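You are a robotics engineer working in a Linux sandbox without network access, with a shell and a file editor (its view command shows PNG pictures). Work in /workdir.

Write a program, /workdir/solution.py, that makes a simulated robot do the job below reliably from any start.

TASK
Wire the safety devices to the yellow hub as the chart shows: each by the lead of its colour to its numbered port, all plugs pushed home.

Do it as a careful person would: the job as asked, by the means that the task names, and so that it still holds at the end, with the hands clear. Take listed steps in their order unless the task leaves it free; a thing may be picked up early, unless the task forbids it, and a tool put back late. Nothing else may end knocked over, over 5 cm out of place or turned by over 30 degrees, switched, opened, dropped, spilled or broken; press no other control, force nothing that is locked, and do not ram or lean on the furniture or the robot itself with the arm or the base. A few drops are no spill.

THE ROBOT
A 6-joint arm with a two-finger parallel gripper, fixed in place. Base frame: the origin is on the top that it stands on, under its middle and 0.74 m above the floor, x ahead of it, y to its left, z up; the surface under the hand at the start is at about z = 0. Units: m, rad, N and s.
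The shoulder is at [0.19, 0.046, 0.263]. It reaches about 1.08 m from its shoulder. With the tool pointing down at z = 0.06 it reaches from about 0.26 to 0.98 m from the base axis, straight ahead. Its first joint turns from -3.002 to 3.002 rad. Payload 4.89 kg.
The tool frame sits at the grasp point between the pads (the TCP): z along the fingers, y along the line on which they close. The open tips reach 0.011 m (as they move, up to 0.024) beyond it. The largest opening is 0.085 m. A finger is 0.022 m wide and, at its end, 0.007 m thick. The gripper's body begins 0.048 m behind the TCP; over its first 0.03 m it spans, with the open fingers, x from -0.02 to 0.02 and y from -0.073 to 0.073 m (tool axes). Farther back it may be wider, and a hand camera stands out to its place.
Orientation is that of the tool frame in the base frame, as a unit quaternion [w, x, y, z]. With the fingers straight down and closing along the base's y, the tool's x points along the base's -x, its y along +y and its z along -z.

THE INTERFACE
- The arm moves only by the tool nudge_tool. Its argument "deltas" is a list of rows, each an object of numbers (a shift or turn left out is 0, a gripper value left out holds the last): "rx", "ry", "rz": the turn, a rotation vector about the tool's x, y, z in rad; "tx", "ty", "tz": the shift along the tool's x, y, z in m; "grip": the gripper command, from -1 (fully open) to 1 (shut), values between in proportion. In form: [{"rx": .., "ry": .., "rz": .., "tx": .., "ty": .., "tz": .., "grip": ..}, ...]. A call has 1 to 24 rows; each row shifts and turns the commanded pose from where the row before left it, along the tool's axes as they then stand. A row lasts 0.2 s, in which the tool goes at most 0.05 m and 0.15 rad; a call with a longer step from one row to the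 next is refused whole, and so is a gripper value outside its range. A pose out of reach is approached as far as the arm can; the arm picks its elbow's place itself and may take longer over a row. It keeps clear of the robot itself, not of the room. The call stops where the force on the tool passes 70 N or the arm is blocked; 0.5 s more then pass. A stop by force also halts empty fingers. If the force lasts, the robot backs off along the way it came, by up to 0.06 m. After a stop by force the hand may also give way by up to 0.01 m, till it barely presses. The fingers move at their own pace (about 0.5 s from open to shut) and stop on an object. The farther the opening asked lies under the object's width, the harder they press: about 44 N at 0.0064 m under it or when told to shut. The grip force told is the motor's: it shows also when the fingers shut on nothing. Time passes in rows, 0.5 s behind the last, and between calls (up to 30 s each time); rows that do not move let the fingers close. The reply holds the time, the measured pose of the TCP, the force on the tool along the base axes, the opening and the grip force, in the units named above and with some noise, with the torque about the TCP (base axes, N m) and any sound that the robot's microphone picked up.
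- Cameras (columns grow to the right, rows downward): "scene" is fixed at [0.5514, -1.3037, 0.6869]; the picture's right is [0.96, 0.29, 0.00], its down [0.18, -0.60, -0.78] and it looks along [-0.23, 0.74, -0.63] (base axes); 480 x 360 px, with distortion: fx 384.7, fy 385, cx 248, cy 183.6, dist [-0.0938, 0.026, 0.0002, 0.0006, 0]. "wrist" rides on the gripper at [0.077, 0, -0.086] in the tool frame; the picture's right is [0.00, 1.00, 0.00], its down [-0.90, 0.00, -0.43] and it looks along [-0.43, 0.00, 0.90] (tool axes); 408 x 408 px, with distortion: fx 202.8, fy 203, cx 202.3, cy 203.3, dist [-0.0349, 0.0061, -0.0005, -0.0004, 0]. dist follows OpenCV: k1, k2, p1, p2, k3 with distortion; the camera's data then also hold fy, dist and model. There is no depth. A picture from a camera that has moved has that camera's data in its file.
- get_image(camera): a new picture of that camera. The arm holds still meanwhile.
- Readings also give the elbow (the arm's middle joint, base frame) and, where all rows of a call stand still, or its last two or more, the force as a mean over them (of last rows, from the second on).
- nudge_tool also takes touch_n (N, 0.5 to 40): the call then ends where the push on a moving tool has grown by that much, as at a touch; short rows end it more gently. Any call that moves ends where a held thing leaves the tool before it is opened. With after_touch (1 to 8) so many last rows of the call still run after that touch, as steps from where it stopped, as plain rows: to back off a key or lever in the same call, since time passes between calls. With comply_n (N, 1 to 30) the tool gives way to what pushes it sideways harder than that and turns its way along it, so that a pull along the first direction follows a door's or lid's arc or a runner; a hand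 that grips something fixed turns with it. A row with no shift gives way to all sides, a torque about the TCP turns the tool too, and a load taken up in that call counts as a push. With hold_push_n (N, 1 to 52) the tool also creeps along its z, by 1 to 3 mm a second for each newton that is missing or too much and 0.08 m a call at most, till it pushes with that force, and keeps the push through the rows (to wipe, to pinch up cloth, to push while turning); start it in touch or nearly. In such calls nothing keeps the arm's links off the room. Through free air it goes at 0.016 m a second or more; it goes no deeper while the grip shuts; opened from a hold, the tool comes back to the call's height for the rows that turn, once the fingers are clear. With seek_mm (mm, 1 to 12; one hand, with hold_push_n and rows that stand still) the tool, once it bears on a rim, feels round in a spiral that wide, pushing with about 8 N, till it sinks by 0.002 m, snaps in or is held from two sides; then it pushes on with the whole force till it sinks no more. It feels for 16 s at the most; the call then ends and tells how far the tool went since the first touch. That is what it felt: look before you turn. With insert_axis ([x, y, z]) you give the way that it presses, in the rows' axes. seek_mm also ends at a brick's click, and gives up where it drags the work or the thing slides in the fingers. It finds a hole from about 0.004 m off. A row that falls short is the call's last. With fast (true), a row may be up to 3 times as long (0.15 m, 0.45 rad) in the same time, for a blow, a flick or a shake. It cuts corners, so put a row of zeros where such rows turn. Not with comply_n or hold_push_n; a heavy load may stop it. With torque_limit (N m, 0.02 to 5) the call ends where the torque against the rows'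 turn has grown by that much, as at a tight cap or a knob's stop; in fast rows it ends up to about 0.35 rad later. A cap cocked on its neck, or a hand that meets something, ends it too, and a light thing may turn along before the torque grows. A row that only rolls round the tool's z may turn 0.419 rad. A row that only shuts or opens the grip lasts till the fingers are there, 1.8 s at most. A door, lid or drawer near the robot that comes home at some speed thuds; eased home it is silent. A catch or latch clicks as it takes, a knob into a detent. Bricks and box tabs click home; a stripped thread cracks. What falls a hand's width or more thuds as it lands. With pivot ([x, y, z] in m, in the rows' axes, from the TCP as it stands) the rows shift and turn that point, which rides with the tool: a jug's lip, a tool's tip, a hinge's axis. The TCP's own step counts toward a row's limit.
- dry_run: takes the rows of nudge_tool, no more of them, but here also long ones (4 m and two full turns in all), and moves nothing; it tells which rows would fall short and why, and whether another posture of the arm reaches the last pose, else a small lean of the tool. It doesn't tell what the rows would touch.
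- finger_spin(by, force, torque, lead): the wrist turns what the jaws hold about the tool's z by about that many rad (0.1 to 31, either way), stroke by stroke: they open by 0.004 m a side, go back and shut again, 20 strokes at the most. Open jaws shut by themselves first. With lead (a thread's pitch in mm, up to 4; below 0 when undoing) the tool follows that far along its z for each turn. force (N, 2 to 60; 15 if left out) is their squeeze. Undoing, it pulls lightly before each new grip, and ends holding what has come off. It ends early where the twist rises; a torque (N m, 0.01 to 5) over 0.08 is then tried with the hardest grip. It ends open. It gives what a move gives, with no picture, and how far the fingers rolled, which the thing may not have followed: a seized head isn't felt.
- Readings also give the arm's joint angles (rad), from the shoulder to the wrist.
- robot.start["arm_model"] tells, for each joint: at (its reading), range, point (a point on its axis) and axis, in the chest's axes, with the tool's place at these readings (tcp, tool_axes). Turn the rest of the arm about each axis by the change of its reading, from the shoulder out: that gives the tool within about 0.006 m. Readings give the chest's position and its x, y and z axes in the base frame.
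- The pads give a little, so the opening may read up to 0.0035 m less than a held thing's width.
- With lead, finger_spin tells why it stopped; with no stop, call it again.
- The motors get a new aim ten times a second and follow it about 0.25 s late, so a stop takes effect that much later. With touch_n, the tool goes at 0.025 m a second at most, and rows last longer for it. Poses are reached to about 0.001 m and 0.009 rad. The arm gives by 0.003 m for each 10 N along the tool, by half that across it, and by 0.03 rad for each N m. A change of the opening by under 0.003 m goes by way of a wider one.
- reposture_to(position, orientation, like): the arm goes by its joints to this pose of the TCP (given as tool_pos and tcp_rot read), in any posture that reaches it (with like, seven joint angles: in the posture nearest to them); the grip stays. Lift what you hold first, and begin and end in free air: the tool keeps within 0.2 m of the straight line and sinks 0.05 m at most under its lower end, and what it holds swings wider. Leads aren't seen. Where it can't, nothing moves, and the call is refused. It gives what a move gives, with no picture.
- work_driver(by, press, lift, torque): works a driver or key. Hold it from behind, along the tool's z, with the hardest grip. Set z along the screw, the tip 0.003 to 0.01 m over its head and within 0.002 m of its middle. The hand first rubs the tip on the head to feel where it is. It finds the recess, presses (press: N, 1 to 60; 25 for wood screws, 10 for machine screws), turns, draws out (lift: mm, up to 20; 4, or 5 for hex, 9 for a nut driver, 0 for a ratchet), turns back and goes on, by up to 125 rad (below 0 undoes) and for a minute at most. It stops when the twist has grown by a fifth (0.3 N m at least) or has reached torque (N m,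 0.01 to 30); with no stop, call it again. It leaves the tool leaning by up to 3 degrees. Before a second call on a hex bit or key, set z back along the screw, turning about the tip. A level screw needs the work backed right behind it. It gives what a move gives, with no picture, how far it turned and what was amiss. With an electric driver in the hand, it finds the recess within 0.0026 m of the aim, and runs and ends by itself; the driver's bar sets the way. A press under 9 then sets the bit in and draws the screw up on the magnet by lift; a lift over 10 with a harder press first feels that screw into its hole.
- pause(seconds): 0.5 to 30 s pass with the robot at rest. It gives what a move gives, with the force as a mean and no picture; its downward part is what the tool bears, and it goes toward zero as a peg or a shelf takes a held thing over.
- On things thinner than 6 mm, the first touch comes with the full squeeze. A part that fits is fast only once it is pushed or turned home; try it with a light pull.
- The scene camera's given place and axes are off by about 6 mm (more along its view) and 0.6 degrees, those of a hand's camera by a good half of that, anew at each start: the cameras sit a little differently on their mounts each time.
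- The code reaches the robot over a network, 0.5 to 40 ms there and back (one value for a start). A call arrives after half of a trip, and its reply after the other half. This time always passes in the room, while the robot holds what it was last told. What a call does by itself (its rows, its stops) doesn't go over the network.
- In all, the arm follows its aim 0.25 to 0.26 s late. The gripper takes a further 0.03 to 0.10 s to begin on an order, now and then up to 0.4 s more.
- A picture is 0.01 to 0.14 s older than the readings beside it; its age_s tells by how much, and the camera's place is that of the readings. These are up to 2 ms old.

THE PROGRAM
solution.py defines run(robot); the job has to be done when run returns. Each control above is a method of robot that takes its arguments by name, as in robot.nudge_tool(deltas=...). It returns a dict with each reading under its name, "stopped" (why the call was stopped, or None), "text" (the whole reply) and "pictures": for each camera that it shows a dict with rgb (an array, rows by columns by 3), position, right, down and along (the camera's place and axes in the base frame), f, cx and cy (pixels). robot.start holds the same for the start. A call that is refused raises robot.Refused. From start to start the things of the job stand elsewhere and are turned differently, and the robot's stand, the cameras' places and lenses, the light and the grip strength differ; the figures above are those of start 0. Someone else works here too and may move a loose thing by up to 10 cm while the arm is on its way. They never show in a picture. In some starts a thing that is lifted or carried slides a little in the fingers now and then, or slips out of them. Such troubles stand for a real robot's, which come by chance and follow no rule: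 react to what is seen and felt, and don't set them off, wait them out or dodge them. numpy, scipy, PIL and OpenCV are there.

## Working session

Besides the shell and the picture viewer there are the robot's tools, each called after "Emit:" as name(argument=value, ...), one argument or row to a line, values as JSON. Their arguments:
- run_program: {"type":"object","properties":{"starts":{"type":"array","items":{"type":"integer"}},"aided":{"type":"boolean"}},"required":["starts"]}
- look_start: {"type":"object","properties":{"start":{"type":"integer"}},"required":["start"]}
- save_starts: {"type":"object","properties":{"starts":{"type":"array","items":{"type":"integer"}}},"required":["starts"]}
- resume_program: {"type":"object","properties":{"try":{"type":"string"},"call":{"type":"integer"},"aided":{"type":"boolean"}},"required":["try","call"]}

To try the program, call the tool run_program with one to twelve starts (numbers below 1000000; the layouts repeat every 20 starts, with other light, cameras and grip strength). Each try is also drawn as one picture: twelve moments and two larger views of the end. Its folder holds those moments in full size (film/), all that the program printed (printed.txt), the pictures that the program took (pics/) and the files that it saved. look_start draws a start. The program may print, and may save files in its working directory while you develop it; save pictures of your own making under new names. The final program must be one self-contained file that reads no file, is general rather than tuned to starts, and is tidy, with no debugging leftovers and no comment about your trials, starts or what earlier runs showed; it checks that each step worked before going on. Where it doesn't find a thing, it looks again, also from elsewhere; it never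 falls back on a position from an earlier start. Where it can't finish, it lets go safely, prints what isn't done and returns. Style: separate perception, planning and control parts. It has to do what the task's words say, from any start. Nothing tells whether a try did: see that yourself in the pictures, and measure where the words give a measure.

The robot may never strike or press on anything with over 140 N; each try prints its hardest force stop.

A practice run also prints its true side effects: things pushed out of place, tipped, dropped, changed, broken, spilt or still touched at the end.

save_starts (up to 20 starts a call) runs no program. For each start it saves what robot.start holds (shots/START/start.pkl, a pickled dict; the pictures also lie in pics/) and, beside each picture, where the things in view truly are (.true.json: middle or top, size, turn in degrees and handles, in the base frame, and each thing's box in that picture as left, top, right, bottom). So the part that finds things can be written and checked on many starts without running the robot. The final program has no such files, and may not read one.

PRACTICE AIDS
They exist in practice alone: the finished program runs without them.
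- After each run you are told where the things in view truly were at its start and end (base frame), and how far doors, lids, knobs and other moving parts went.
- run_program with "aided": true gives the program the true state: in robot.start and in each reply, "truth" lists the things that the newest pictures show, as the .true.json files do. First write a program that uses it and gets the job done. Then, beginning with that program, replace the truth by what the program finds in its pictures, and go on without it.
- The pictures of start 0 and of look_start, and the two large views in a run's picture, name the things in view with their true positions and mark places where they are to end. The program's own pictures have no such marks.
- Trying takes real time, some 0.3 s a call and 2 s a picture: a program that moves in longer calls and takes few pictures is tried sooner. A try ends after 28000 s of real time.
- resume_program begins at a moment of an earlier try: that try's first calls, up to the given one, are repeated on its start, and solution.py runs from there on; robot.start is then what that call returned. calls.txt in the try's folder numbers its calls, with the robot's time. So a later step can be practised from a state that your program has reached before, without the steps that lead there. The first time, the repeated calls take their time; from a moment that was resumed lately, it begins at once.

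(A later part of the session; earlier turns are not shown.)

```bash
cd /workdir && cat src/a_geometry.py src/c_planning.py
```

```text
"""Wire the safety devices to the yellow hub as the chart shows.

A lead lies flat, so its plugs can only be picked up crosswise, and a hand holding a plug
crosswise fits in front of the hub but not over the devices. The plug meant for a device therefore
first goes into a free hub port, where the hand takes a new grip from above and moves it on. In each
half of the row the devices are served before the ports, so that the hand need not reach in under
the loops of finished leads.

Parts: geometry, perception, planning, control, the job. Units: m, rad, N.
"""
import heapq
import itertools
import re
from collections import Counter, defaultdict, namedtuple
from functools import cached_property

import cv2
import numpy as np
from scipy.optimize import least_squares, linear_sum_assignment
from scipy.spatial.transform import Rotation

# ======================================================================================
# Geometry
# ======================================================================================

UP = np.array([0.0, 0.0, 1.0])
rad = np.radians

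# Board frame: origin on the bench under the middle of the port row, x (u) towards the bench's
# front edge, y (v) along the row towards port 6.
SOCKET_Z = 0.041
SOCKETS = np.array([[0.0, -0.1 + 0.04 * i, SOCKET_Z] for i in range(6)]
                   + [[-0.112, -0.1675 + 0.067 * i, SOCKET_Z] for i in range(6)])
PORTS, DEVICE_SOCKETS = range(6), range(6, 12)
BENCH_EDGE = 0.175

# Plug, measured back from its tip.
PIN_LENGTH = 0.012
PLUG_LENGTH = 0.055
PLUG_RADIUS = 0.007
GRIP_POINT = 0.032
LEAD_REACH = 0.36

FINGER_END = 0.0235
CAMERA_MOUNT = np.array([0.077, 0.0, -0.086])


class Pose(namedtuple("Pose", "p R")):
    """A frame: its origin and its axes (as columns) in the base frame."""

    def to_base(self, local):
        return np.asarray(local) @ self.R.T + self.p

    def to_local(self, points):
        return (np.asarray(points) - self.p) @ self.R

    def shifted(self, shift):
        return Pose(self.p + shift, self.R)

    def backed(self, distance):
        return Pose(self.p - distance * self.R[:, 2], self.R)

    @property
    def yaw(self):
        return np.arctan2(self.R[1, 0], self.R[0, 0])


def unit(v):
    v = np.asarray(v, float)
    return v / np.linalg.norm(v, axis=-1, keepdims=True)


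def cross(a, b):
    return np.array([a[1] * b[2] - a[2] * b[1], a[2] * b[0] - a[0] * b[2], a[0] * b[1] - a[1] * b[0]])


def turn(vector):
    return Rotation.from_rotvec(vector).as_matrix()


def turn_between(a, b):
    """The rotation vector, in a's axes, that takes the axes a to the axes b."""
    return Rotation.from_matrix(a.T @ b).as_rotvec()


def angle_between(a, b):
    return np.arccos(np.clip(np.dot(a, b), -1, 1))


def heading(yaw):
    return np.array([np.cos(yaw), np.sin(yaw), 0.0])


def level_frame(x, y, yaw, z=0.0):
    return Pose(np.array([x, y, z]), turn(yaw * UP))


def tool_axes(yaw, pitch):
    """The camera's side faces `yaw`; `pitch` swings the fingers from straight down that way."""
    z = heading(yaw) * np.sin(pitch) - UP * np.cos(pitch)
    x = heading(yaw) * np.cos(pitch) + UP * np.sin(pitch)
    return np.column_stack([x, cross(z, x), z])


def grid(*axes):
    """All combinations of the axes' values, one to a row."""
    return np.stack(np.meshgrid(*axes, indexing="ij"), -1).reshape(-1, len(axes))


# The arm's links, and the joint ranges that are used (the shoulder never leans far back).
SHOULDER = np.array([0.06, 0.0, 0.263])
UPPER_ARM, FOREARM, WRIST_SIDE, WRIST_LINK, WRIST_TO_TCP = 0.425, 0.392, 0.134, 0.1, 0.242
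JOINT_LOW = np.array([-2.9, -0.45, 0.25, -1.05, 0.25, -2.98])
JOINT_HIGH = np.array([2.9, 1.85, 2.75, 4.65, 2.9, 2.98])

Posture = namedtuple("Posture", "joints side elbow wrist_root wrist")


def wrist_layout(p, z):
    """First joint angle, the arm plane's normal and the wrist link's direction for a tool axis."""
    offset = p - WRIST_TO_TCP * z - SHOULDER
    radius = max(np.hypot(offset[0], offset[1]), WRIST_SIDE)
    swing = np.arctan2(offset[1], offset[0]) - np.arcsin(WRIST_SIDE / radius)
    side = heading(swing + np.pi / 2)
    return swing, side, unit(cross(z, side))


def posture_for(pose):
    """The elbow-up posture that gives this tool pose, or None where there is none in range."""
    x, y, z = pose.R.T
    wrist = pose.p - WRIST_TO_TCP * z
    if np.hypot(*(wrist - SHOULDER)[:2]) < WRIST_SIDE + 0.05:
        return None
    swing, side, link = wrist_layout(pose.p, z)
    ahead, root = heading(swing), wrist - WRIST_LINK * link
    out, high = (root - SHOULDER) @ ahead, root[2] - SHOULDER[2]
    cosine = (out ** 2 + high ** 2 - UPPER_ARM ** 2 - FOREARM ** 2) / (2 * UPPER_ARM * FOREARM)
    if abs(cosine) > 1:
        return None
    bend = np.arccos(cosine)
    lean = np.arctan2(out, high) - np.arctan2(FOREARM * np.sin(bend), UPPER_ARM + FOREARM * cosine)
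    joints = np.array([swing, lean, bend, lean + bend + np.arctan2(link[2], link @ ahead),
                       angle_between(z, side), np.arctan2(link @ y, -link @ x)])
    if (joints < JOINT_LOW).any() or (joints > JOINT_HIGH).any():
        return None
    elbow = SHOULDER + UPPER_ARM * (ahead * np.sin(lean) + UP * np.cos(lean))
    return Posture(joints, side, elbow, root, wrist)


def last_joint(pose):
    link = wrist_layout(pose.p, pose.R[:, 2])[2]
    return np.arctan2(link @ pose.R[:, 1], -link @ pose.R[:, 0])


def poses_between(a, b, step, turn_step):
    """Poses after a and up to b: the TCP goes straight and the last joint turns evenly."""
    za, zb = a.R[:, 2], b.R[:, 2]
    roll_a, roll_b = last_joint(a), last_joint(b)

    def at(t):
        p, z = a.p + t * (b.p - a.p), unit(za + t * (zb - za))
        roll = roll_a + t * (roll_b - roll_a)
        link = wrist_layout(p, z)[2]
        x = -np.cos(roll) * link - np.sin(roll) * cross(z, link)
        return Pose(p, np.column_stack([x, cross(z, x), z]))

    count = max(1, int(np.ceil(np.linalg.norm(b.p - a.p) / step)))
    while True:
        poses = [a] + [at(i / count) for i in range(1, count)] + [b]
        widest = max(np.arccos(np.clip((np.sum(s.R * t.R) - 1) / 2, -1, 1))
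                     for s, t in zip(poses, poses[1:]))
        if widest <= turn_step or count > 200:
            return poses[1:]
        count = max(count + 1, int(count * min(widest / turn_step, 4)))


# ======================================================================================
# Planning
# ======================================================================================


def hand_spheres(opening):
    """The hand as spheres (x, y, z, radius) in the tool frame."""
    half = opening / 2
    end = FINGER_END - 0.0125 * (opening / 0.085) ** 3
    finger = [[x, half + y, end, 0] for x in (-0.011, 0.011) for y in (0, 0.007)]
    finger += [[x, half + 0.0035, end - back, 0.0035]
               for x in (-0.0075, 0, 0.0075) for back in (0.004, 0.012, 0.021, 0.031)]
    links = [[half + 0.011, end - 0.041, 0.008], [half + 0.022, end - 0.051, 0.008],
             [0.75 * half + 0.034, end - 0.07, 0.009], [0.3 * half + 0.053, -0.068, 0.01]]
    finger += [[x, y, z, r] for x in (-0.007, 0.007) for y, z, r in links]
    finger += [[x, half + 0.003, end - 0.047, 0.007] for x in (-0.013, 0.013)]
    finger += [[0, 0.022, -0.066, 0.02], [-0.04, 0.009, -0.075, 0.015], [-0.04, 0.009, -0.092, 0.015]]
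    body = [[0, 0, -0.1, 0.04], [0, 0, -0.13, 0.04], [0, 0, -0.17, 0.045], [0, 0, -0.21, 0.048],
            [0, 0, -0.25, 0.05], [0.082, 0, -0.095, 0.026], [0.055, 0, -0.11, 0.02]]
    return np.vstack([finger, np.array(finger) * [1, -1, 1, 1], body])


def plug_spheres(plug):
    return np.array([[*(plug.tip - back * plug.axis), radius]
                     for back, radius in ((0.003, 0.0045), (0.017, 0.007), (0.04, 0.007))])


def moved(spheres, pose):
    return np.c_[pose.to_base(spheres[:, :3]), spheres[:, 3]]


def arm_spheres(posture):
    """The links from the upper arm to the wrist as spheres in the base frame."""
    side, elbow, root, wrist = posture.side, posture.elbow, posture.wrist_root, posture.wrist
    links = [(SHOULDER + 0.138 * side, elbow + 0.138 * side, 7, 0.06),
             (elbow, elbow + 0.138 * side, 3, 0.065), (elbow, root - WRIST_SIDE * side, 10, 0.045),
             (root - (WRIST_SIDE + 0.01) * side, root, 4, 0.047), (root, wrist, 3, 0.047)]
    return np.vstack([np.c_[np.linspace(a, b, n), np.full(n, r)] for a, b, n, r in links])


def box(frame, low, high):
    low, high = np.array(low, float), np.array(high, float)
    return frame.to_base((low + high) / 2), frame.R, (high - low) / 2


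class Boxes:
    """A set of turned boxes to keep away from."""

    def __init__(self, boxes):
        self.middles, self.axes, self.halves = (np.array(part) for part in zip(*boxes))

    def distances(self, points):
        """The points' distances from each box; negative inside."""
        beyond = np.abs((points[None] - self.middles[:, None]) @ self.axes) - self.halves[:, None]
        return np.linalg.norm(np.maximum(beyond, 0), axis=2) + np.minimum(beyond.max(2), 0)

    def gaps(self, spheres):
        """Each sphere's distance from the nearest box."""
        return self.distances(spheres[:, :3]).min(0) - spheres[:, 3]

    def near(self, spheres, reach):
        """Those of the boxes that come within reach of the spheres, and at least the nearest."""
        gaps = (self.distances(spheres[:, :3]) - spheres[:, 3]).min(1)
        keep = gaps <= max(reach, gaps.min())
        return Boxes(zip(self.middles[keep], self.axes[keep], self.halves[keep]))


def furniture(board, chart, occupied):
    """The bench and what stands on it; `occupied` are the sockets that hold a plug."""
    boxes = [box(board, [-2, -2, -1], [2, 2, 0]),
             box(board, [-0.18, -0.205, -0.1], [0.048, 0.205, 0.008]),
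             box(board, [-0.0175, -0.1245, -0.1], [0.0355, 0.1245, SOCKET_Z]),
             box(board, [-0.004, -0.142, -0.1], [0.022, 0.142, 0.013]),
             box(board, [-0.177, -0.1935, -0.1], [-0.0805, 0.1935, SOCKET_Z]),
             box(board, [-0.177, -0.195, -0.1], [-0.131, 0.195, 0.087])]
    boxes += [box(level_frame(0, 0, 0), [-0.17, -0.215, 0.06], [0.155, 0.135, 0.105]),
              box(level_frame(0, 0, 0), [-0.1, -0.21, 0.1], [-0.035, -0.145, 1.2])]
    if chart is None:
        boxes.append(box(board, [-0.6, -0.35, -0.1], [-0.24, 0.32, 0.27]))
    else:
        boxes.append(box(chart, [-CHART_WIDTH / 2, -0.2, -0.12], [CHART_WIDTH / 2, CHART_HEIGHT, 0]))
    reach = np.array([PLUG_RADIUS, PLUG_RADIUS, 0])
    boxes += [box(board, s - reach, s + reach + (PLUG_LENGTH - PIN_LENGTH) * UP) for s in occupied]
    return Boxes(boxes)


class Planner:
    """Finds ways for the arm between the obstacles."""

    def __init__(self, board, obstacles):
        self.board, self.obstacles = board, obstacles

    def clearance(self, pose, hand):
        """Least gap to an obstacle; the arm's links are held to 0.01 m more than the hand."""
        posture = posture_for(pose)
        if posture is None:
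            return -1.0
        spheres = np.vstack([moved(hand, pose), arm_spheres(posture) + [0, 0, 0, 0.01]])
        return min(self.obstacles.gaps(spheres).min(), self.self_clearance(spheres[:len(hand)], posture))

    @staticmethod
    def self_clearance(hand, posture):
        """Gap between the hand and the arm's own stand, shoulder and upper arm."""
        column = np.hypot(*(hand[:, :2] - SHOULDER[:2]).T) - hand[:, 3] - 0.1
        column[hand[:, 2] > SHOULDER[2] + 0.15] = 1
        links = arm_spheres(posture)[:17]
        apart = np.linalg.norm(hand[:, None, :3] - links[:, :3], axis=2) - hand[:, 3:] - links[:, 3]
        return min(column.min(), apart.min())

    def is_free(self, a, b, hand, margin):
        """Whether the direct way keeps the margin, or what an end that is closer has of it."""
        poses = poses_between(a, b, 0.025, 0.14)
        gap_a, gap_b = self.clearance(a, hand), self.clearance(b, hand)
        previous = posture_for(a)
        for pose in poses:
            needed = min(margin, gap_a - 0.002 + 0.3 * np.linalg.norm(pose.p - a.p),
                         gap_b - 0.002 + 0.3 * np.linalg.norm(pose.p - b.p))
            posture = posture_for(pose)
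            if posture is None or self.clearance(pose, hand) < needed:
                return False
            if previous is not None and np.abs(posture.joints - previous.joints).max() > 0.6:
                return False
            previous = posture
        return True

    def among_loops(self, a, b):
        """How far the direct way goes sideways where the loops of plugged-in leads stand."""
        u, v, z = self.board.to_local(np.linspace(a.p, b.p, 12)).T
        return np.mean((u < 0.06) & (np.abs(v) < 0.22) & (z < 0.2)) * np.hypot(*(a.p - b.p)[:2])

    def way(self, start, goal, hand, anchor=None, margin=0.015):
        """Poses to pass from start to goal, or None. `anchor` is a socket that the held lead is in."""
        nodes = [start, goal]
        for end, height, pull in itertools.product((start, goal), (0.14, 0.22, 0.3, 0.38), (0, 0.1)):
            if height > end.p[2] + 0.02:
                inward = pull * np.sign(np.hypot(*(end.p - SHOULDER)[:2]) - 0.6)
                shift = -inward * unit((end.p - SHOULDER) * [1, 1, 0]) + (height - end.p[2]) * UP
                nodes.append(end.shifted(shift))
        for v, height, yaw in itertools.product((-0.15, 0.15), (0.22, 0.34), (np.pi, np.pi / 2, -np.pi / 2)):
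            nodes.append(Pose(self.board.to_base([0.08, v, height]), tool_axes(self.board.yaw + yaw, 0.1)))
        nodes = nodes[:2] + [n for n in nodes[2:] if self.clearance(n, hand) > margin
                             and (anchor is None or np.linalg.norm(n.p - anchor) < LEAD_REACH)]

        def effort(a, b):
            turning = angle_between(a.R[:, 2], b.R[:, 2]) + abs(last_joint(a) - last_joint(b))
            return 0.03 + np.hypot(np.linalg.norm(a.p - b.p), 0.2 * turning)

        queue, done = [(0.0, 0.0, [0])], set()
        while queue:
            _, cost, route = heapq.heappop(queue)
            last = route[-1]
            if last in done or (last and not self.is_free(nodes[route[-2]], nodes[last], hand, margin)):
                continue
            if last == 1:
                return [nodes[i] for i in route[1:]]
            done.add(last)
            for i in set(range(len(nodes))) - done:
                total = cost + effort(nodes[last], nodes[i]) + 2 * self.among_loops(nodes[last], nodes[i])
                heapq.heappush(queue, (total + (i != 1) * effort(nodes[i], goal), total, route + [i]))
        return None


def looking_at(target, distance, yaw, pitch):
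    """The tool pose that shows the target in the free part of the hand camera's picture."""
    axes = tool_axes(yaw, pitch)
    return Pose(target - axes @ (distance * unit([-0.17, 0, 1]) + CAMERA_MOUNT), axes)


def pair_of_views(planner, hand, target, distance):
    """Two tool poses, side by side, that show the target; none where the arm can't get there."""
    options = grid([0.15, 0.4, 0.65, 0.9, -0.15], [0, 0.5, -0.5, 1.0, -1.0, 1.6, -1.6], [0, 0.05])
    for pitch, swing, more in sorted(options, key=lambda o: abs(o[0] - 0.15) + 0.5 * abs(o[1]) + 4 * o[2]):
        middle = looking_at(target, distance + more, planner.board.yaw + np.pi + swing, pitch)
        pair = [middle.shifted(side * 0.055 * middle.R[:, 1]) for side in (-1, 1)]
        if all(planner.clearance(pose, hand) > 0.02 for pose in pair):
            return pair
    return []


def close_views(planner, hand, grip):
    """Tool poses that show the place of a grip closely from both sides."""
    poses = []
    for side in (-1, 1):
        for sideways, back in ((0.1, 0.11), (0.07, 0.11), (0.07, 0.15), (0.04, 0.11), (0, 0.11), (0, HOVER)):
            pose = grip.backed(back).shifted(side * sideways * grip.R[:, 1])
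            if planner.clearance(pose, hand) > 0.02 and pose.p[2] > 0.09:
                poses.append(pose)
                break
    return poses or [grip.backed(HOVER)]


def ways_out(planner, hand, start):
    """Routes that take the open hand off a device's plug: straight up, or first aside, out from
    under a loop that lies over it."""
    board, low = planner.board, start.backed(0.045)
    outward = np.sign(board.to_local(start.p)[1])
    routes = []
    for ahead, aside in ((0, 0), (0.03, 0.06), (0.03, -0.06), (0.13, 0.08), (0.13, -0.08), (0.16, 0)):
        corner = low.shifted(board.R @ [ahead, outward * aside, 0])
        top = corner.backed(0.09).shifted(0.02 * board.R[:, 0])
        if not routes or (planner.clearance(top, hand) > 0.005 and planner.is_free(low, corner, hand, 0.002)):
            routes.append([low, corner, top] if routes else [top])
    return routes


# ---- Grasps --------------------------------------------------------------------------

Grasp = namedtuple("Grasp", "plug pose opening margin cost")
HOVER = 0.075
PAD_HALF = 0.011
TIP_SPHERES = hand_spheres(0)[:, 2] > FINGER_END - 0.015
# Openings, each with an offset of the plug from the middle between the fingers.
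FINGER_GAPS = [(opening, side * offset) for opening, offsets in
               ((0.029, (0, 0.0035)), (0.023, (0, 0.0035)), (0.019, (0, 0.002)))
               for offset in offsets for side in ((-1, 1) if offset else (1,))]


def grasp_axes(axis, slant, roll):
    """Tool axes with the camera on the cable's side; `slant` is the fingers' angle to the plug."""
    below = turn(roll * axis) @ unit(axis * axis[2] - UP + [1e-6, 0, 0])
    z, x = axis * np.cos(slant) + below * np.sin(slant), below * np.cos(slant) - axis * np.sin(slant)
    return np.column_stack([x, cross(z, x), z])


class GraspSearch:
    """Searches the ways to grip a loose plug. Grasps for the port can go on to the hub; the others,
    which may also be on the cable behind the plug, only serve to shift it."""

    def __init__(self, planner, views, failures, for_port):
        self.planner, self.views, self.failures, self.for_port = planner, views, failures, for_port

    def orientations(self, plug):
        """Tool axes with their costs, cheapest first."""
        slants = (85, 75, 65, 55, 45, 30, 15) + (() if self.for_port else (95, 105, 115, 125, 135))
        rolls = [side * roll for roll in (7, 14, 20, 28, 40, 60, 90, 120, 150) for side in (-1, 1)] + [0, 180]
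        options = []
        for slant, roll, flip in itertools.product(slants, rolls, (1,) if self.for_port else (1, -1)):
            axes = grasp_axes(plug.axis, rad(slant), rad(roll)) * [flip, flip, 1]
            tilt = angle_between(axes[:, 2], -UP)
            if tilt < rad(65):
                options.append((abs(slant - 85) / 120 + 0.5 * tilt + 0.8 * abs(axes[2, 1]) + 0.2 * (flip < 0), axes))
        return sorted(options, key=lambda option: option[0])

    def placements(self, plug, axes):
        """All ways to put the fingers around the plug with these tool axes, cheapest first."""
        along = plug.axis @ axes
        stations = (0.032, 0.027, 0.037, 0.042) if self.for_port else (0.032, 0.02, 0.042, 0.07)
        station, shift, overlap, which = grid(
            stations, (0, 0.004, 0.007), (0.011, 0.008, 0.006, 0.005, 0.004, 0.003, 0.002),
            range(len(FINGER_GAPS))).T
        which = which.astype(int)
        opening, offset = np.array(FINGER_GAPS)[which].T
        contact = np.column_stack([-np.sign(along[0] * along[2]) * shift, offset, FINGER_END - overlap])
        places = plug.tip - station[:, None] * plug.axis - contact @ axes.T
        margin = np.minimum(overlap, PAD_HALF - shift)
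        past_contact = PAD_HALF * abs(along[0]) - contact[:, 0] * along[0] + overlap * along[2]
        hands = np.array([moved(hand_spheres(gap[0]), Pose(np.zeros(3), axes)) for gap in FINGER_GAPS])
        spheres = hands[which] + np.c_[places, np.zeros(len(places))][:, None]
        obstacles = self.planner.obstacles.near(spheres[0], 0.06)
        gaps = obstacles.gaps(spheres.reshape(-1, 4)).reshape(len(places), -1)
        tip_gap, body_gap = gaps[:, TIP_SPHERES].min(1), gaps[:, ~TIP_SPHERES].min(1)
        play = opening / 2 - np.abs(offset) - PLUG_RADIUS
        cost = (ramp(margin, 0.0045, 0.001) * 1.5 + ramp(margin, 0.008, 0) * 0.3 + 25 * shift
                + ramp(tip_gap, 0.002, 0) * 0.8 + ramp(tip_gap, 0.005, 0) * 0.2
                + ramp(body_gap, 0.008, 0) * 0.6 + ramp(play, 0.0075, 0) ** 2 * 0.9
                + 25 * np.abs(station - GRIP_POINT))
        for failed in self.failures:
            apart = np.linalg.norm(places - failed.p, axis=1) / 0.01
            cost += 1.5 * np.exp(-apart ** 2 - np.sum(turn_between(failed.R, axes) ** 2) / 0.3 ** 2)
        fits = (tip_gap > 0.0002) & (body_gap > 0.001)
        if self.for_port:
            fits &= (margin > 0.0025) & (station - past_contact > PIN_LENGTH + 0.0025)
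        chosen = np.flatnonzero(fits)
        cost = cost[chosen] + 6 * self.crowding(places[chosen], axes, opening[chosen], offset[chosen])
        return [Grasp(plug, Pose(places[i], axes), opening[i], margin[i], c)
                for c, i in sorted(zip(cost, chosen))[:3]]

    def crowding(self, places, axes, opening, offset):
        """The share of the room needed by the fingers that is taken up by leads."""
        if not len(places):
            return np.zeros(0)
        x, side, outward, back = grid(np.linspace(-0.012, 0.012, 5), (-1, 1), (0, 0.5, 1), (0.002, 0.014)).T
        inner = offset[:, None] + side * (PLUG_RADIUS + 0.0035)
        y = inner + outward * (side * (opening[:, None] / 2 + 0.008) - inner)
        local = np.stack(np.broadcast_arrays(x, y, FINGER_END - back), -1)
        return clutter(self.views, self.planner.board, places[:, None] + local @ axes.T).mean(1)

    def best(self, plug):
        """The cheapest grasp of the plug, or None."""
        best, hand = None, hand_spheres(0.019)
        for cost, axes in self.orientations(plug):
            if best is not None and cost + 0.2 > best.cost:
                break
            rough = Pose(plug.middle - 0.02 * axes[:, 2], axes)
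            if self.planner.clearance(rough, hand[~TIP_SPHERES]) < -0.025:
                continue
            for grasp in self.placements(plug, axes):
                fingers = hand_spheres(grasp.opening)
                if all(self.planner.clearance(grasp.pose.backed(back), fingers) > 0 for back in (0, 0.02, 0.045, HOVER)):
                    stretched = ramp(posture_for(grasp.pose).joints[2], 0.55, 0.25)
                    total = cost + grasp.cost + 0.4 * stretched + 5 * max(0, 0.85 - plug.quality)
                    if best is None or total < best.cost:
                        best = grasp._replace(cost=total)
                    break
        return best


def choose_grasp(planner, plugs, views, failures):
    """The best grasp and whether it serves for the port. The plug nearer to the hub is preferred."""
    def remoteness(plug):
        return 8 * np.linalg.norm(plug.middle - planner.board.p)

    options, least = [], min(map(remoteness, plugs), default=0)
    for for_port, detour in ((True, 0.0), (False, 2.0)):
        if all(cost > detour + 0.5 for cost, _, _ in options):
            search = GraspSearch(planner, views, failures, for_port)
            options += [(grasp.cost + detour + remoteness(grasp.plug) - least, grasp, for_port)
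                        for grasp in map(search.best, plugs) if grasp]
    return min(options, key=lambda option: option[0], default=(0, None, False))[1:]


def in_hand(plug, pose):
    """The plug in the tool frame once the fingers have closed on it and centred it."""
    middle, axis = pose.to_local(plug.middle), plug.axis @ pose.R
    return Plug(middle * [1, 0, 1], unit(axis * [1, 0, 1]), plug.quality)


def upright_over(place, held, yaw):
    """The tool pose that stands the held plug upright with its tip on the place."""
    axes = tool_axes(yaw, np.arctan2(-held.axis[0], held.axis[2]))
    return Pose(place - axes @ held.tip, axes)


def seated_plug(place):
    return Plug(place + (GRIP_POINT - PIN_LENGTH) * UP, -UP, 1.0)


def around_seated(place, yaw, pitch):
    """The tool pose with the fingers around the body of a seated plug."""
    axes = tool_axes(yaw, pitch)
    depth = np.interp(pitch, rad([10, 75]), [0.012, 0.017])
    return Pose(seated_plug(place).middle - depth * axes[:, 2], axes)


def laid_down(spot, yaw, slope, held, hand):
    """The tool pose that brings the held plug just over the bench, its tip towards `yaw`."""
    side = np.sign(held.axis[0])
    axes = tool_axes(yaw + np.pi * (side < 0), side * (np.arcsin(held.axis[2]) - slope))
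    pose = Pose(spot - axes @ held.middle, axes)
    spheres = moved(np.vstack([hand, plug_spheres(held)]), pose)
    return pose.shifted((spot[2] + 0.003 - np.min(spheres[:, 2] - spheres[:, 3])) * UP)


# Where a plug may be put down, in the board frame. The strip in front of the hub is near the
# bench's edge, so it only serves for a lead that is held by its other end.
SIDE_SPOTS = grid((-0.06, -0.01, 0.04), (-0.36, -0.31, -0.26, 0.26, 0.31, 0.36), [0])
FRONT_SPOTS = grid([0.095], np.r_[np.linspace(-0.2, 0.2, 9), -0.26, 0.26], [0])


def resting_pose(planner, tool, held, hand, anchor, views):
    """A tool pose that lays the held plug where it can be gripped well for the port, or None."""
    board, search = planner.board, GraspSearch(planner, [], [], True)
    here, axis = tool.to_base(held.middle), tool.R @ held.axis
    spots = SIDE_SPOTS if anchor is None else np.vstack([SIDE_SPOTS, FRONT_SPOTS])
    options = []
    for spot, swing in itertools.product(board.to_base(spots), rad(np.arange(-90, 91, 30))):
        lying = Plug(spot + PLUG_RADIUS * UP, heading(board.yaw + swing), 1.0)
        if anchor is None or 0.15 < np.linalg.norm(spot - anchor) < LEAD_REACH - 0.07:
            room = level_frame(*spot[:2], board.yaw + swing).to_base(
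                grid(np.linspace(-0.03, 0.03, 5), np.linspace(-0.025, 0.025, 9), [0.004]))
            away = axis if anchor is None else unit(spot - anchor)
            options.append((np.linalg.norm(spot - here) + 0.08 * angle_between(lying.axis, away)
                            + 0.6 * clutter(views, board, room).mean(), lying))
    for _, lying in sorted(options, key=lambda option: option[0])[:60]:
        grasp = search.best(lying)
        for slope in (0, 0.4, 0.8, 1.2) if grasp and grasp.cost < 0.7 else ():
            pose = laid_down(lying.middle - PLUG_RADIUS * UP, lying.numbers[3], slope, held, hand)
            if min(planner.clearance(pose.shifted(height * UP), hand_spheres(0.03)) for height in (0.002, 0.06)) > 0:
                return pose
    return None


# ---- The order of the work -----------------------------------------------------------

SEARCH_SPOTS = np.array([[0.01, -0.3, 0], [0.01, 0.34, 0], [-0.03, 0, 0.02], [-0.16, -0.42, 0], [0.02, 0.5, 0],
                         [-0.2, 0.22, 0], [-0.22, -0.18, 0], [0.05, -0.5, 0]])


class Bench:
    """What is known: the frames, the leads, the sockets they are in and where their loose ends lie."""

    def __init__(self):
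        self.board = self.chart = None
        self.leads = []
        self.seated = {}
        self.last_seen = {}

    @property
    def back(self):
        return self.board.yaw + np.pi

    def place(self, socket):
        return self.board.to_base(SOCKETS[socket])

    def sockets_of(self, lead):
        return [socket for socket, other in self.seated.items() if other == lead]

    def anchor(self, lead):
        """Where the cable leaves the lead's seated plug, if it has one."""
        return next((self.place(socket) + 0.045 * UP for socket in self.sockets_of(lead)), None)

    def planner(self):
        return Planner(self.board, furniture(self.board, self.chart, SOCKETS[list(self.seated)]))

    def goals(self):
        """Each socket with its lead, half a row at a time. The devices come from the outside inwards, as
        cables fall outwards, but those whose loop will span others last; then the ports in reverse."""
        def turn_of(lead):
            device, port = SOCKETS[lead.device][1], SOCKETS[lead.port][1]
            return device * port < 0, -abs(device)

        goals = []
        for side in (1, -1):
            half = sorted((lead for lead in self.leads if side * SOCKETS[lead.device][1] > 0), key=turn_of)
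            goals += [(lead.device, lead) for lead in half] + [(lead.port, lead) for lead in half[::-1]]
        return goals

    def open_goals(self):
        return [(socket, lead) for socket, lead in self.goals() if self.seated.get(socket) != lead]

    def spare_ports(self, lead):
        """The free ports in which to change grip, first the outermost on the side of the lead's device."""
        side = np.sign(SOCKETS[lead.device][1])
        return sorted((port for port in PORTS if port not in self.seated), key=lambda port: -side * SOCKETS[port][1])

    def lies_across(self, lead, plug):
        """Whether the plug lies on the other side of the board than the lead's device."""
        return self.board.to_local(plug.middle)[1] * SOCKETS[lead.device][1] < 0

    def places_to_search(self, lead):
        """Targets and distances to look from for a loose plug, likeliest first."""
        last, anchor = self.last_seen.get(lead), self.anchor(lead)
        looks = [(spot, 0.36) for spot in self.board.to_base(SEARCH_SPOTS)
                 if anchor is None or np.linalg.norm(spot - anchor) < LEAD_REACH + 0.1]
        if last is None:
            return looks
        if anchor is not None:
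            way = (last - anchor) * [1, 1, 0]
            last = last - way * max(0, 1 - 0.27 / max(np.linalg.norm(way), 0.01))
        return [(last, 0.3)] + sorted(looks, key=lambda look: np.linalg.norm(look[0] - last))
```

```bash
cd /workdir && cat dev/tail_log.py dev/tail_resume.py dev/build.sh dev/story.sh dev/brief.sh dev/callat.sh dev/ed.py; cat tmp/resume.json; cat tmp/resume_do.py; ls dev runs
```

```text
import pickle as _pk
np.set_printoptions(precision=4,suppress=True,linewidth=250,legacy='1.25')
_f=open('log.txt','a'); _S={'n':0,'truth':None,'arm':None,'calls':0,'pic':None}
def log(*a):
    arm=_S['arm']
    print('%6.1f p%d'%(arm.reply['time'] if arm else 0,_S['n']),*a,file=_f,flush=True)
_init=Arm.__init__
class _Rb:
    def __init__(self,r): self.r=r; self.start=r.start; self.Refused=r.Refused
    def nudge_tool(self,**k): return self.r.nudge_tool(**k)
    def get_image(self,camera):
        o=self.r.get_image(camera=camera); _S['n']+=1; _S['truth']=o.get('truth'); _S['pic']=o['pictures'][camera]; return o
def _init2(self,robot): _init(self,_Rb(robot))
Arm.__init__=_init2
_pic=Arm.picture
def _picture(self,camera='wrist'):
    v=_pic(self,camera); v.n=_S['n']; pic=dict(_S['pic']); pic['position']=pic['position']+(np.median(self.camera_offsets,0) if camera=='wrist' else 0)
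    _S['view']=v; _pk.dump(dict(pic=pic,truth=_S['truth'],tool=tuple(self.pose),time=self.reply['time'],opening=self.opening),open('v%03d.pkl'%_S['n'],'wb'))
    return v
Arm.picture=_picture
_note=Arm.note
def _note2(self,reply,commanded=None):
    _S['arm']=self
    r=_note(self,reply,commanded)
    h=[l for l in reply['text'].splitlines() if l.startswith('heard') and l!='heard: snap']
    st=reply['stopped'] or ''
    if h or (st and 'sank' not in st) or np.linalg.norm(reply['wrist_force'])>6 and not st: log('   *',*h,st[:80],reply['wrist_force'])
    return r
Arm.note=_note2
def _tp(colour):
    return [t for t in _S['truth'] or [] if t['name']==colour+' plug']
def log_plugs(job,lead,views,plugs,last=None):
    _pk.dump((tuple(job.bench.board),tuple(job.bench.chart),job.arm.mount),open('cal.pk','wb'))
    s=''
    for p in plugs:
        c=p.tip-0.0275*p.axis; T=[t for t in _tp(lead.colour) if np.linalg.norm(t['centre']-c)<0.02]
        s+=' | %d %d %d y%.0f s%.0f q%.2f'%(*job.bench.board.to_local(p.middle)*1000,np.degrees((p.numbers[3]-job.bench.board.yaw+np.pi)%(2*np.pi)-np.pi),np.degrees(p.numbers[4]),p.quality)
        for t in T[:1]: s+=' (e %.1f %.1f %.1f s%d)'%(*(c-t['centre'])*1000,90-t['tilt'])
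    if not plugs and _tp(lead.colour): s+=' truth '+str([(job.bench.board.to_local(t['centre']).round(3),t['tilt']) for t in _tp(lead.colour)])
    log('see' if len(views)<3 else 'hov',lead.colour,s,'' if last is None else 'last %.2f'%last)
def log_grasp(job,g,pose):
    a=g.plug.axis@g.pose.R
    log('grasp %.1f s%.0f%s r%.0f m%.1f w%.0f'%(g.cost,np.degrees(np.arccos(a[2])),'f' if a[0]>0 else '',np.degrees(np.arcsin(g.pose.R[2,1])),g.margin*1000,g.opening*1000),'off',(job.arm.pose.to_local(pose.p)*1000).round(1),job.arm.force)
def log_held(job):
    v=job.arm.picture(); a=job.arm; h=job.held; c=a.pose.to_base(h.tip-0.0275*h.axis)
    T=[t for t in _S['truth'] or [] if 'plug' in t['name'] and np.linalg.norm(t['centre']-c)<0.015]
    _S['held']=[((job.bench.board.R.T@(t['centre']-c)*1000).round(1),t['tilt']) for t in T]
    _pk.dump(tuple(h),open('held%03d.pk'%v.n,'wb'))
def log_push(job,pose,snapped):
    a=job.arm
    log('pushed','OK' if snapped else 'NO',(job.bench.board.R.T@(a.pose.p-pose.p)*1000).round(1),*[x for t in _S.get('held',[]) for x in t],a.opening,'' if snapped else [l for l in a.reply['text'].splitlines() if 'first touch' in l])
    _S['held']=[]

import json as _js
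def run(robot):
    cfg=_js.load(open('/workdir/tmp/resume.json'))
    job=Job(robot); arm,bench,fitter=job.arm,job.bench,job.fitter
    b,c,arm.mount=_pk.load(open('/workdir/runs/%s/cal.pk'%cfg['try'],'rb')); bench.board,bench.chart=Pose(*b),Pose(*c)
    L={n:Lead(n,6+i,p) for i,(n,p) in enumerate((('red',1),('green',3),('blue',0),('orange',5),('white',2),('purple',4)))}
    bench.leads=tuple(L.values()); bench.seated={int(k):L[v] for k,v in cfg['seated'].items()}
    for k,v in cfg.get('last',{}).items(): bench.last_seen[L[k]]=bench.board.to_base(v)
    def pic(tag):
        a=robot.get_image(camera='scene')['pictures']['scene']['rgb']; b=robot.get_image(camera='wrist')['pictures']['wrist']['rgb']
        cv2.imwrite('x_%s_s.png'%tag,np.asarray(a)[:,:,::-1]); cv2.imwrite('x_%s_w.png'%tag,np.asarray(b)[:,:,::-1])
        log(tag,bench.board.to_local(arm.pose.p).round(3),(bench.board.R.T@arm.force).round(1),arm.reply['torque'],dict(arm.sounds))
    exec(open('/workdir/tmp/resume_do.py').read(),{**globals(),**locals()})
cd /workdir; cat src/a_*.py src/b_*.py src/c_*.py src/d_*.py $(ls src/e_*.py 2>/dev/null) "$@" > solution.py; python3 -c "import ast;ast.parse(open('/workdir/solution.py').read())"
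#!/bin/sh
# story.sh run start [from to]: steps and setbacks in one line
awk -v a=${3:-0} -v b=${4:-99999} '$1>=a && $1<=b' /workdir/runs/$1_start$2/log.txt | grep -e ' == ' -e SETBACK -e NOTF -e 'lay out' -e caught -e ' home ' -e 'put down' -e snagged -e 'pushed NO' -e ' rake' -e ' slid ' -e ' still ' -e 'no slide' -e forced -e 'return to' -e ' sweep' -e 'seat .*True 0.[0-4]' -e 'seat .*False' | awk '{t=int($1) $2; $1="";$2=""; print t $0}' | sed -e 's/  */ /g' -e 's/SETBACK //' -e 's/the //g' -e 's/pushed NO.*/NO/' -e 's/put down.*/put/' -e 's/\(caught .\).*/\1/' -e 's/NOTFOUND.*/NOTFOUND/' -e 's/fingers did not get around plug/blocked/' -e 's/plug is not where it seemed to be/notthere/' -e 's/plug is no longer where it was seen/moved/' -e 's/arm was stopped in row .*/70N/' -e 's/== //' -e 's/plug slipped out.*/slip/' -e 's/plug has turned.*/turned/' -e 's/plug did not go in/notin/' | cut -c1-44 | awk '{k=$2 $3; if ($3 ~ /^\[/) { if (k==last) next; last=k }; print}' | tr '\n' ';'; echo
#!/bin/sh
# brief.sh run start from to [width]
awk -v a=${3:-0} -v b=${4:-99999} '$1>=a && $1<=b' /workdir/runs/$1_start$2/log.txt | grep -v -e ' chart ' -e ' pulled ' | sed -e 's/  */ /g' -e 's/; the commanded pose is.*\[/ [/' -e 's/the tool went since the first touch://' -e 's/stopped in //' | cut -c1-${5:-130}
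# callat.sh run start time -> last call ending at or before time
awk -v t=$3 '$2<=t+0.05{l=$0} END{print l}' /workdir/runs/$1_start$2/calls.txt
def sub(path, old, new):
    s=open(path).read(); assert s.count(old)==1,(path,s.count(old),old); open(path,'w').write(s.replace(old,new))
def between(path, a, b, new):
    s=open(path).read(); i=s.index(a); j=s.index(b,i) if b else len(s); open(path,'w').write(s[:i]+new+s[j:])
A,B,C,D,E=['/workdir/src/'+n for n in ('a_geometry.py','b_perception.py','c_planning.py','d_control.py','e_job.py')]
{"try":"014_start7","seated":{"10":"white","2":"white","9":"orange","11":"purple","5":"orange","4":"purple","6":"red","8":"blue"},"last":{"green":[0.04,0.235,0]},"lead":"green"}
lead=L[cfg['lead']]
for _ in range(4):
    if job.attempt(job.pick_up,lead,lead=lead): break
pic('9')
dev:
__pycache__
arm.py
base.py
brief.sh
build.sh
cal009.pkl
callat.sh
cam.py
crop.py
ed.py
fake.py
held_data.py
kin.py
layouts.pkl
lib.py
mont.py
res.sh
show.py
show2.py
story.sh
survey_tail.py
t_grasp.py
t_held.py
t_held2.py
t_logic.py
t_picks.py
t_plugs.py
t_seat.py
t_seat2.py
t_seatz.py
tail_exit.py
tail_log.py
tail_resume.py
tail_survey.py
trouble.sh
xshow.py

runs:
002_start0
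003_start0
004_start0
005_start0
006_start7
007_start0
008_start0
009_start0
009_start1
009_start10
009_start11
009_start2
009_start3
009_start4
009_start5
009_start6
009_start7
009_start8
009_start9
010_start0
010_start1
010_start3
010_start7
011_start0
011_start10
011_start14
011_start18
011_start2
011_start4
011_start5
011_start6
012_start10
013_start1
013_start11
013_start12
013_start13
013_start15
013_start16
013_start17
013_start19
013_start3
013_start7
013_start8
013_start9
014_start0
014_start1
014_start16
014_start17
014_start19
014_start2
014_start4
014_start5
014_start6
014_start7
014_start8
014_start9
015_start5
016_start5
017_start5
018_start5
019_start2
020_start19
021_start7
022_start6
023_start2
024_start7
025_start22
025_start23
025_start24
025_start25
025_start27
025_start30
025_start31
025_start32
025_start33
025_start34
025_start35
025_start38
```

```bash
cd /workdir && for s in 23 25 32 33; do echo "--- $s"; sh dev/story.sh 025 $s | cut -c1-3000; done; sh dev/callat.sh 025 25 200.5; sh dev/brief.sh 025 25 180 230 200
```

```text
--- 23
29p11 purple [];51p16 put;69p21 rake;136p26 orange [];203p36 white [];241p43 white [2];265p48 no slide;265p48 no slide;265p48 blocked;308p59 rake;314p59 no slide;314p59 no slide;314p59 blocked;379p76 no slide;379p76 no slide;379p76 blocked;437p92 notthere;438p92 NOTFOUND;445p95 orange [9];480p102 NO;510p102 purple [11];528p107 rake;555p109 red [];622p119 blue [];695p129 green [];742p140 green [3];806p148 blue [8];842p155 red [6];882p165 white [2];902p165 caught 2;907p165 caught 1;910p165 caught 1;912p165 caught 1;913p165 return to port;931p166 NO;934p167 sweep;945p167 NO;947p168 sweep;960p168 NO;961p168 notin;971p168 put;980p171 white [];1004p176 70N;1010p176 put;1019p179 seat green 7 True 0.32 -1.0;1019p179 seat green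 3 True 0.23 3.5;1055p186 white [2];1127p196 caught 1;1131p196 caught 1;1142p196 green [];1174p203 green [3];1239p218 NOTFOUND;1246p221 lay out again;1253p221 fingers did not get around seated p;1255p221 green [7];1284p235 NOTFOUND;1291p238 lay out again;1298p238 fingers did not get around seated p;1330p252 NOTFOUND;1337p255 lay out again;1343p255 fingers did not get around seated p;1373p269 NOTFOUND;1380p272 lay out again;1386p272 fingers did not get around seated p;1417p286 NOTFOUND;1423p289 lay out again;1430p289 fingers did not get around seated p;1460p303 NOTFOUND;1467p306 lay out again;1474p306 fingers did not get around seated p;1505p320 NOTFOUND;1512p323 lay out again;1519p323 fingers did not get around seated p;1537p326 home 4 2.5 -0.3;1573p343 NOTFOUND;1579p346 lay out again;1585p346 fingers did not get around seated p;1620p360 NOTFOUND;1626p363 lay out again;1633p363 fingers did not get around seated p;1667p377 NOTFOUND;1674p380 lay out again;1681p380 fingers did not get around seated p;1716p394 NOTFOUND;1723p397 lay out again;1730p397 fingers did not get around seated p;1765p411 NOTFOUND;1771p414 lay out again;1779p414 fingers did not get around seated p;1813p428 NOTFOUND;1819p431 lay out again;1827p431 fingers did not get around seated p;1868p448 NOTFOUND;1875p451 lay out again;1882p451 fingers did not get around seated p;1917p465 NOTFOUND;1923p468 lay out again;1931p468 fingers did not get around seated p;1966p482 NOTFOUND;1972p485 lay out again;1980p485 fingers did not get around seated p;2014p499 NOTFOUND;2021p502 lay out again;2028p502 fingers did not get around seated p;2063p516 NOTFOUND;2069p519 lay out again;2077p519 fingers did not get around seated p;2111p533 NOTFOUND;2117p536 lay out again;2125p536 fingers did not get around seated p;2148p539 home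 4 2.0 -0.1;2186p556 NOTFOUND;2193p559 lay out again;2201p559 fingers did not get around seated p;2235p573 NOTFOUND;2241p576 lay out again;2249p576 fingers did not get around seated p;2284p590 NOTFOUND;2290p593 lay out again;2298p593 fingers did not get around seated p;2335p607 NOTFOUND;2341p610 lay out again;2349p610 fingers did not get around seated p;2387p624 NOTFOUND;2394p627 lay out again;2402p627 fingers did not get around seated p;2438p641 NOTFOUND;2444p644 lay
--- 25
30p11 purple [];101p21 orange [];169p31 white [];206p38 white [2];272p46 orange [9];307p53 purple [11];332p58 slid [-0.4 -0.1 -0.3] [0.8 1.2 0.4];333p59 still 2.7755575615628914e-17 0.680302;361p61 red [];435p71 blue [];507p81 green [];545p88 green [3];574p95 NO;609p96 blue [8];640p103 red [6];693p113 home 2 2.5 -5.2;
--- 32
32p11 purple [];101p21 orange [];168p31 white [];203p38 white [2];267p46 orange [9];304p53 purple [11];342p60 red [];363p65 slip;433p75 blue [];505p85 green [];516p89 notthere;525p93 notthere;560p100 green [3];622p108 blue [8];660p115 red [6];
--- 33
32p11 purple [];101p21 orange [];168p31 white [];204p38 white [2];271p46 orange [9];304p53 purple [11];342p60 red [];405p68 NO;423p69 sweep;454p69 NO;461p69 seated plug was not gripped;485p72 home 4 4.5 -5.2;561p85 blue [];632p95 green [];671p102 green [3];739p110 blue [8];782p117 red [6];833p127 fingers did not get around seated pl;854p130 fingers did not get around seated pl;876p133 fingers did not get around seated pl;902p136 home 8 3.5 -3.1;
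119 200.5 s nudge_tool
 181.7 p35 see white | 96 -237 7 y26 s5 q0.86 
 183.2 p36 hov white | 95 -237 7 y26 s-0 q0.83 last 0.81
 186.4 p36 grasp 0.2 s85 r-0 m5.0 w29 off [0.8 0.2 0.7] [-0.6 0.2 -0.3]
 200.5 p38 pushed OK [ -0.3 -0.5 -15.4] 0.0144 
 202.1 p38 * row 4: the force on the tool passed its limit at 72 N (the readings a [0.5, -0.3, 3.6]
 203.8 p38 ease 0.1 [ 0.3 -0.4 0.3]
 203.8 p38 firm -17.0 True
 206.1 p38 == white [2]
 211.0 p40 see white | 61 -187 11 y-36 s10 q0.87 
 217.0 p42 see white | 61 -188 13 y-35 s15 q0.89 
 218.7 p43 hov white | 61 -188 13 y-36 s16 q0.87 last 0.83
 221.9 p43 grasp 0.4 s85 r-7 m5.0 w29 off [ 0.3 -0. -0.3] [0.4 0.5 0.1]
```

```bash
cd /workdir && grep -h -e ' pushed OK' -e ' firm ' -e ' ease ' runs/025_start3[0-5]/log.txt | awk '{ $1="";$2=""; print}' | sed 's/  */ /g' | paste - - - | cut -c1-150 | head -45; grep seat runs/025_start32/log.txt | tail -12 | cut -c1-60; grep -B3 -A3 'passed its limit' runs/025_start32/log.txt | cut -c1-140
```

```text
 pushed OK [ 0. -0.2 -13.8] 0.0142	 ease 0.2 [ 0.1 -0.3 1. ]	 firm -14.4 True
 pushed OK [ 0.8 -0.2 -12.1] 0.0143	 ease 0.0 [-0.7 1.4 3.1]	 firm -12.5 True
 pushed OK [ -0.7 -0.1 -13.7] 0.0139	 ease 0.1 [ 0.1 0.3 -0.2]	 firm -14.5 True
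 pushed OK [ 0.9 -0.1 -12.2] 0.0142	 ease 0.0 [-0.5 0.5 0.8]	 firm -12.4 True
 pushed OK [ -0.4 -0.3 -13.4] 0.0144	 ease 0.1 [-0.9 -0.2 0.7]	 firm -14.3 True
 pushed OK [ 0.5 -0.5 -14.9] 0.0146	 ease 0.2 [ 0.4 -0.2 0.6]	 firm -15.5 True
 pushed OK [ 0.6 0.1 -12.3] 0.0144	 ease 0.1 [0. 0.1 3.5]	 firm -13.0 True
 pushed OK [ 1.7 -0.6 -13.6] 0.0147	 ease 0.2 [0.2 0.6 0.6]	 firm -15.7 True
 pushed OK [ -0.1 -0.5 -13.9] 0.0146	 ease 0.2 [-3.7 2.9 1.1]	 firm -15.3 True
 pushed OK [ 1.5 -0.8 -13.7] 0.0147	 ease 0.1 [15.5 1.3 3.1]	 firm -20.9 True
 pushed OK [ -0. -0.1 -12. ] 0.015	 ease 0.0 [ 0.6 -0.9 0.2]	 firm -17.1 True
 pushed OK [ -1.2 0.2 -14.4] 0.0141	 ease 0.2 [-1.6 -0.8 0.2]	 firm -15.1 True
 pushed OK [ 0.7 -0.4 -12. ] 0.0146	 ease 0.0 [-0.7 1.4 3.2]	 firm -12.3 True
 pushed OK [ -0.5 0.3 -13.9] 0.0141	 ease 0.1 [-0.5 0.1 -0.1]	 firm -14.7 True
 pushed OK [ -0.3 -0.3 -13.4] 0.0141	 ease 0.2 [-0.7 0.8 0.3]	 firm -13.9 True
 pushed OK [ 0.4 -0.1 -12.2] 0.0143	 ease 0.0 [-0.2 -0.1 2.5]	 firm -12.3 True
 pushed OK [ 1.7 0.1 -13.1] 0.0142	 ease 0.2 [-0.4 0.5 0.6]	 firm -14.8 True
 pushed OK [ -1.3 0.2 -14.6] 0.0146	 ease 0.3 [-0.5 -0.5 1.1]	 firm -15.1 True
 pushed OK [ -1.9 0. -13.6] 0.0151	 ease 0.2 [-0.3 -0.5 3.8]	 firm -13.8 True
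 pushed OK [ -0. -0.2 -12.1] 0.0151	 ease 0.1 [-0.7 1.2 3.1]	 firm -12.1 True
 pushed OK [ 0.6 -0.3 -13.3] 0.0142	 ease 0.3 [ 0.1 -0.2 1.3]	 firm -13.3 True
 pushed OK [ -0.5 -0.6 -11.9] 0.0144	 ease 0.0 [-0.3 1. 2.8]	 firm -12.0 True
 pushed OK [ 0. -0.2 -14.2] 0.0143	 ease 0.3 [-0.7 1.1 3.5]	 firm -14.2 True
 pushed OK [ 0.9 -0.4 -13.5] 0.0146	 ease 0.3 [0.4 0.2 4.3]	 firm -13.6 True
 pushed OK [ 0.4 -0.2 -12. ] 0.0142	 ease 0.0 [-0.7 1.3 4. ]	 firm -12.1 True
 pushed OK [ 2.1 -0.5 -13.1] 0.0144	 ease 0.3 [-0.6 -0.5 0.6]	 firm -13.1 True
 pushed OK [ 1. -0. -12.8] 0.0149	 ease 0.2 [-0.5 -0.1 0.6]	 firm -13.5 True
 pushed OK [ 0.1 -0.5 -13.2] 0.0145	 ease 0.2 [0.2 0.2 0.1]	 firm -13.2 True
 pushed OK [ 0.1 -0.3 -12.5] 0.0145	 ease 0.1 [-0.7 -0.3 2.6]	 firm -12.5 True
 pushed OK [ -0.1 -0.6 -13.3] 0.0139	 ease 0.2 [-0.2 0.4 4.4]	 firm -13.3 True
 pushed OK [ 0. -0.5 -12.1] 0.0142	 ease 0.0 [-0.8 0.4 3.3]	 firm -12.1 True
 pushed OK [ 0.4 -0.6 -13.3] 0.0143	 ease 0.3 [-0.7 -0.4 4.2]	 firm -13.3 True
 pushed OK [ 2. -0.2 -12.7] 0.0138	 ease 0.2 [-1.2 -0.3 1.1]	 firm -12.7 True
 pushed OK [ 0.2 -0.6 -12.2] 0.0144	 ease 0.1 [-1. 0. 2.5]	 firm -12.3 True
 pushed OK [ 1.9 -0.4 -12.7] 0.014	 ease 0.3 [-0.8 -0.3 0.8]	 firm -12.7 True
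 pushed OK [ 1. 0.1 -12.8] 0.014	 ease 0.2 [-0.6 -0.6 1.2]	 firm -12.8 True
 pushed OK [ 1. 0.1 -12.5] 0.0139	 ease 0.3 [-0.6 -0.6 0.5]	 firm -12.6 True
 pushed OK [ 0.2 0.2 -11.9] 0.0145	 ease 0.0 [-0.7 0.9 -0.4]	 firm -12.0 True
 pushed OK [ 1.2 0.7 -13.6] 0.0145	 ease 0.2 [-0.9 0.2 0. ]	 firm -13.7 True
 pushed OK [ 0.4 -0.2 -12.1] 0.0144	 ease 0.0 [-0.4 0. 2.7]	 firm -12.2 True
 pushed OK [ 0.6 -0.3 -13. ] 0.014	 ease 0.2 [-0.2 0. 1. ]	 firm -13.0 True
 pushed OK [ 1.1 0.2 -12.9] 0.0138	 ease 0.4 [ 0.2 -0.5 0.4]	 firm -13.0 True
 pushed OK [ 0.4 0.3 -12.3] 0.0138	 ease 0.0 [-0.4 1.6 3. ]	 firm -12.4 True
 pushed OK [ 0.9 0.4 -17. ] 0.0144	 ease 0.1 [-0.4 -0.2 0.1]	 firm -19.8 True
 pushed OK [ 0.7 -0.8 -13.5] 0.0151	 ease 0.2 [0.1 0.8 1. ]	 firm -13.6 True
 703.5 p125 seat purple 11 True 0.91 0.0
 703.5 p125 seat orange 9 True 0.89 1.0
 703.5 p125 seat white 10 True 0.86 -1.0
 703.5 p125 seat white 2 True 0.82 0.0
 703.5 p125 seat orange 5 True 0.9 1.5
 703.5 p125 seat purple 4 True 0.67 0.0
 703.5 p125 seat red 6 True 0.81 1.0
 703.5 p125 seat blue 8 True 0.82 0.0
 703.5 p125 seat green 7 True 0.87 0.5
 703.5 p125 seat green 3 True 0.86 0.0
 703.5 p125 seat blue 0 True 0.87 -0.5
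 703.5 p125 seat red 1 True 0.87 0.0
 280.8 p51 touched [-0.     -0.0009  0.0009] [-0.8  0.   1.5]
 281.7 p51 grasp 0.5 s85 r-0 m5.0 w29 off [ 0.6 -0.5  2.8] [-0.5 -0.5 -1. ]
 299.1 p53 pushed OK [  0.9   0.4 -17. ] 0.0144 
 300.6 p53    * stopped in row 6: the force on the tool passed its limit at 70 N (the readings a [1.2, 1.1, 5.6]
 302.3 p53 ease 0.1 [-0.4 -0.2  0.1]
 302.3 p53 firm -19.8 True
 304.5 p53 == purple [11]
```

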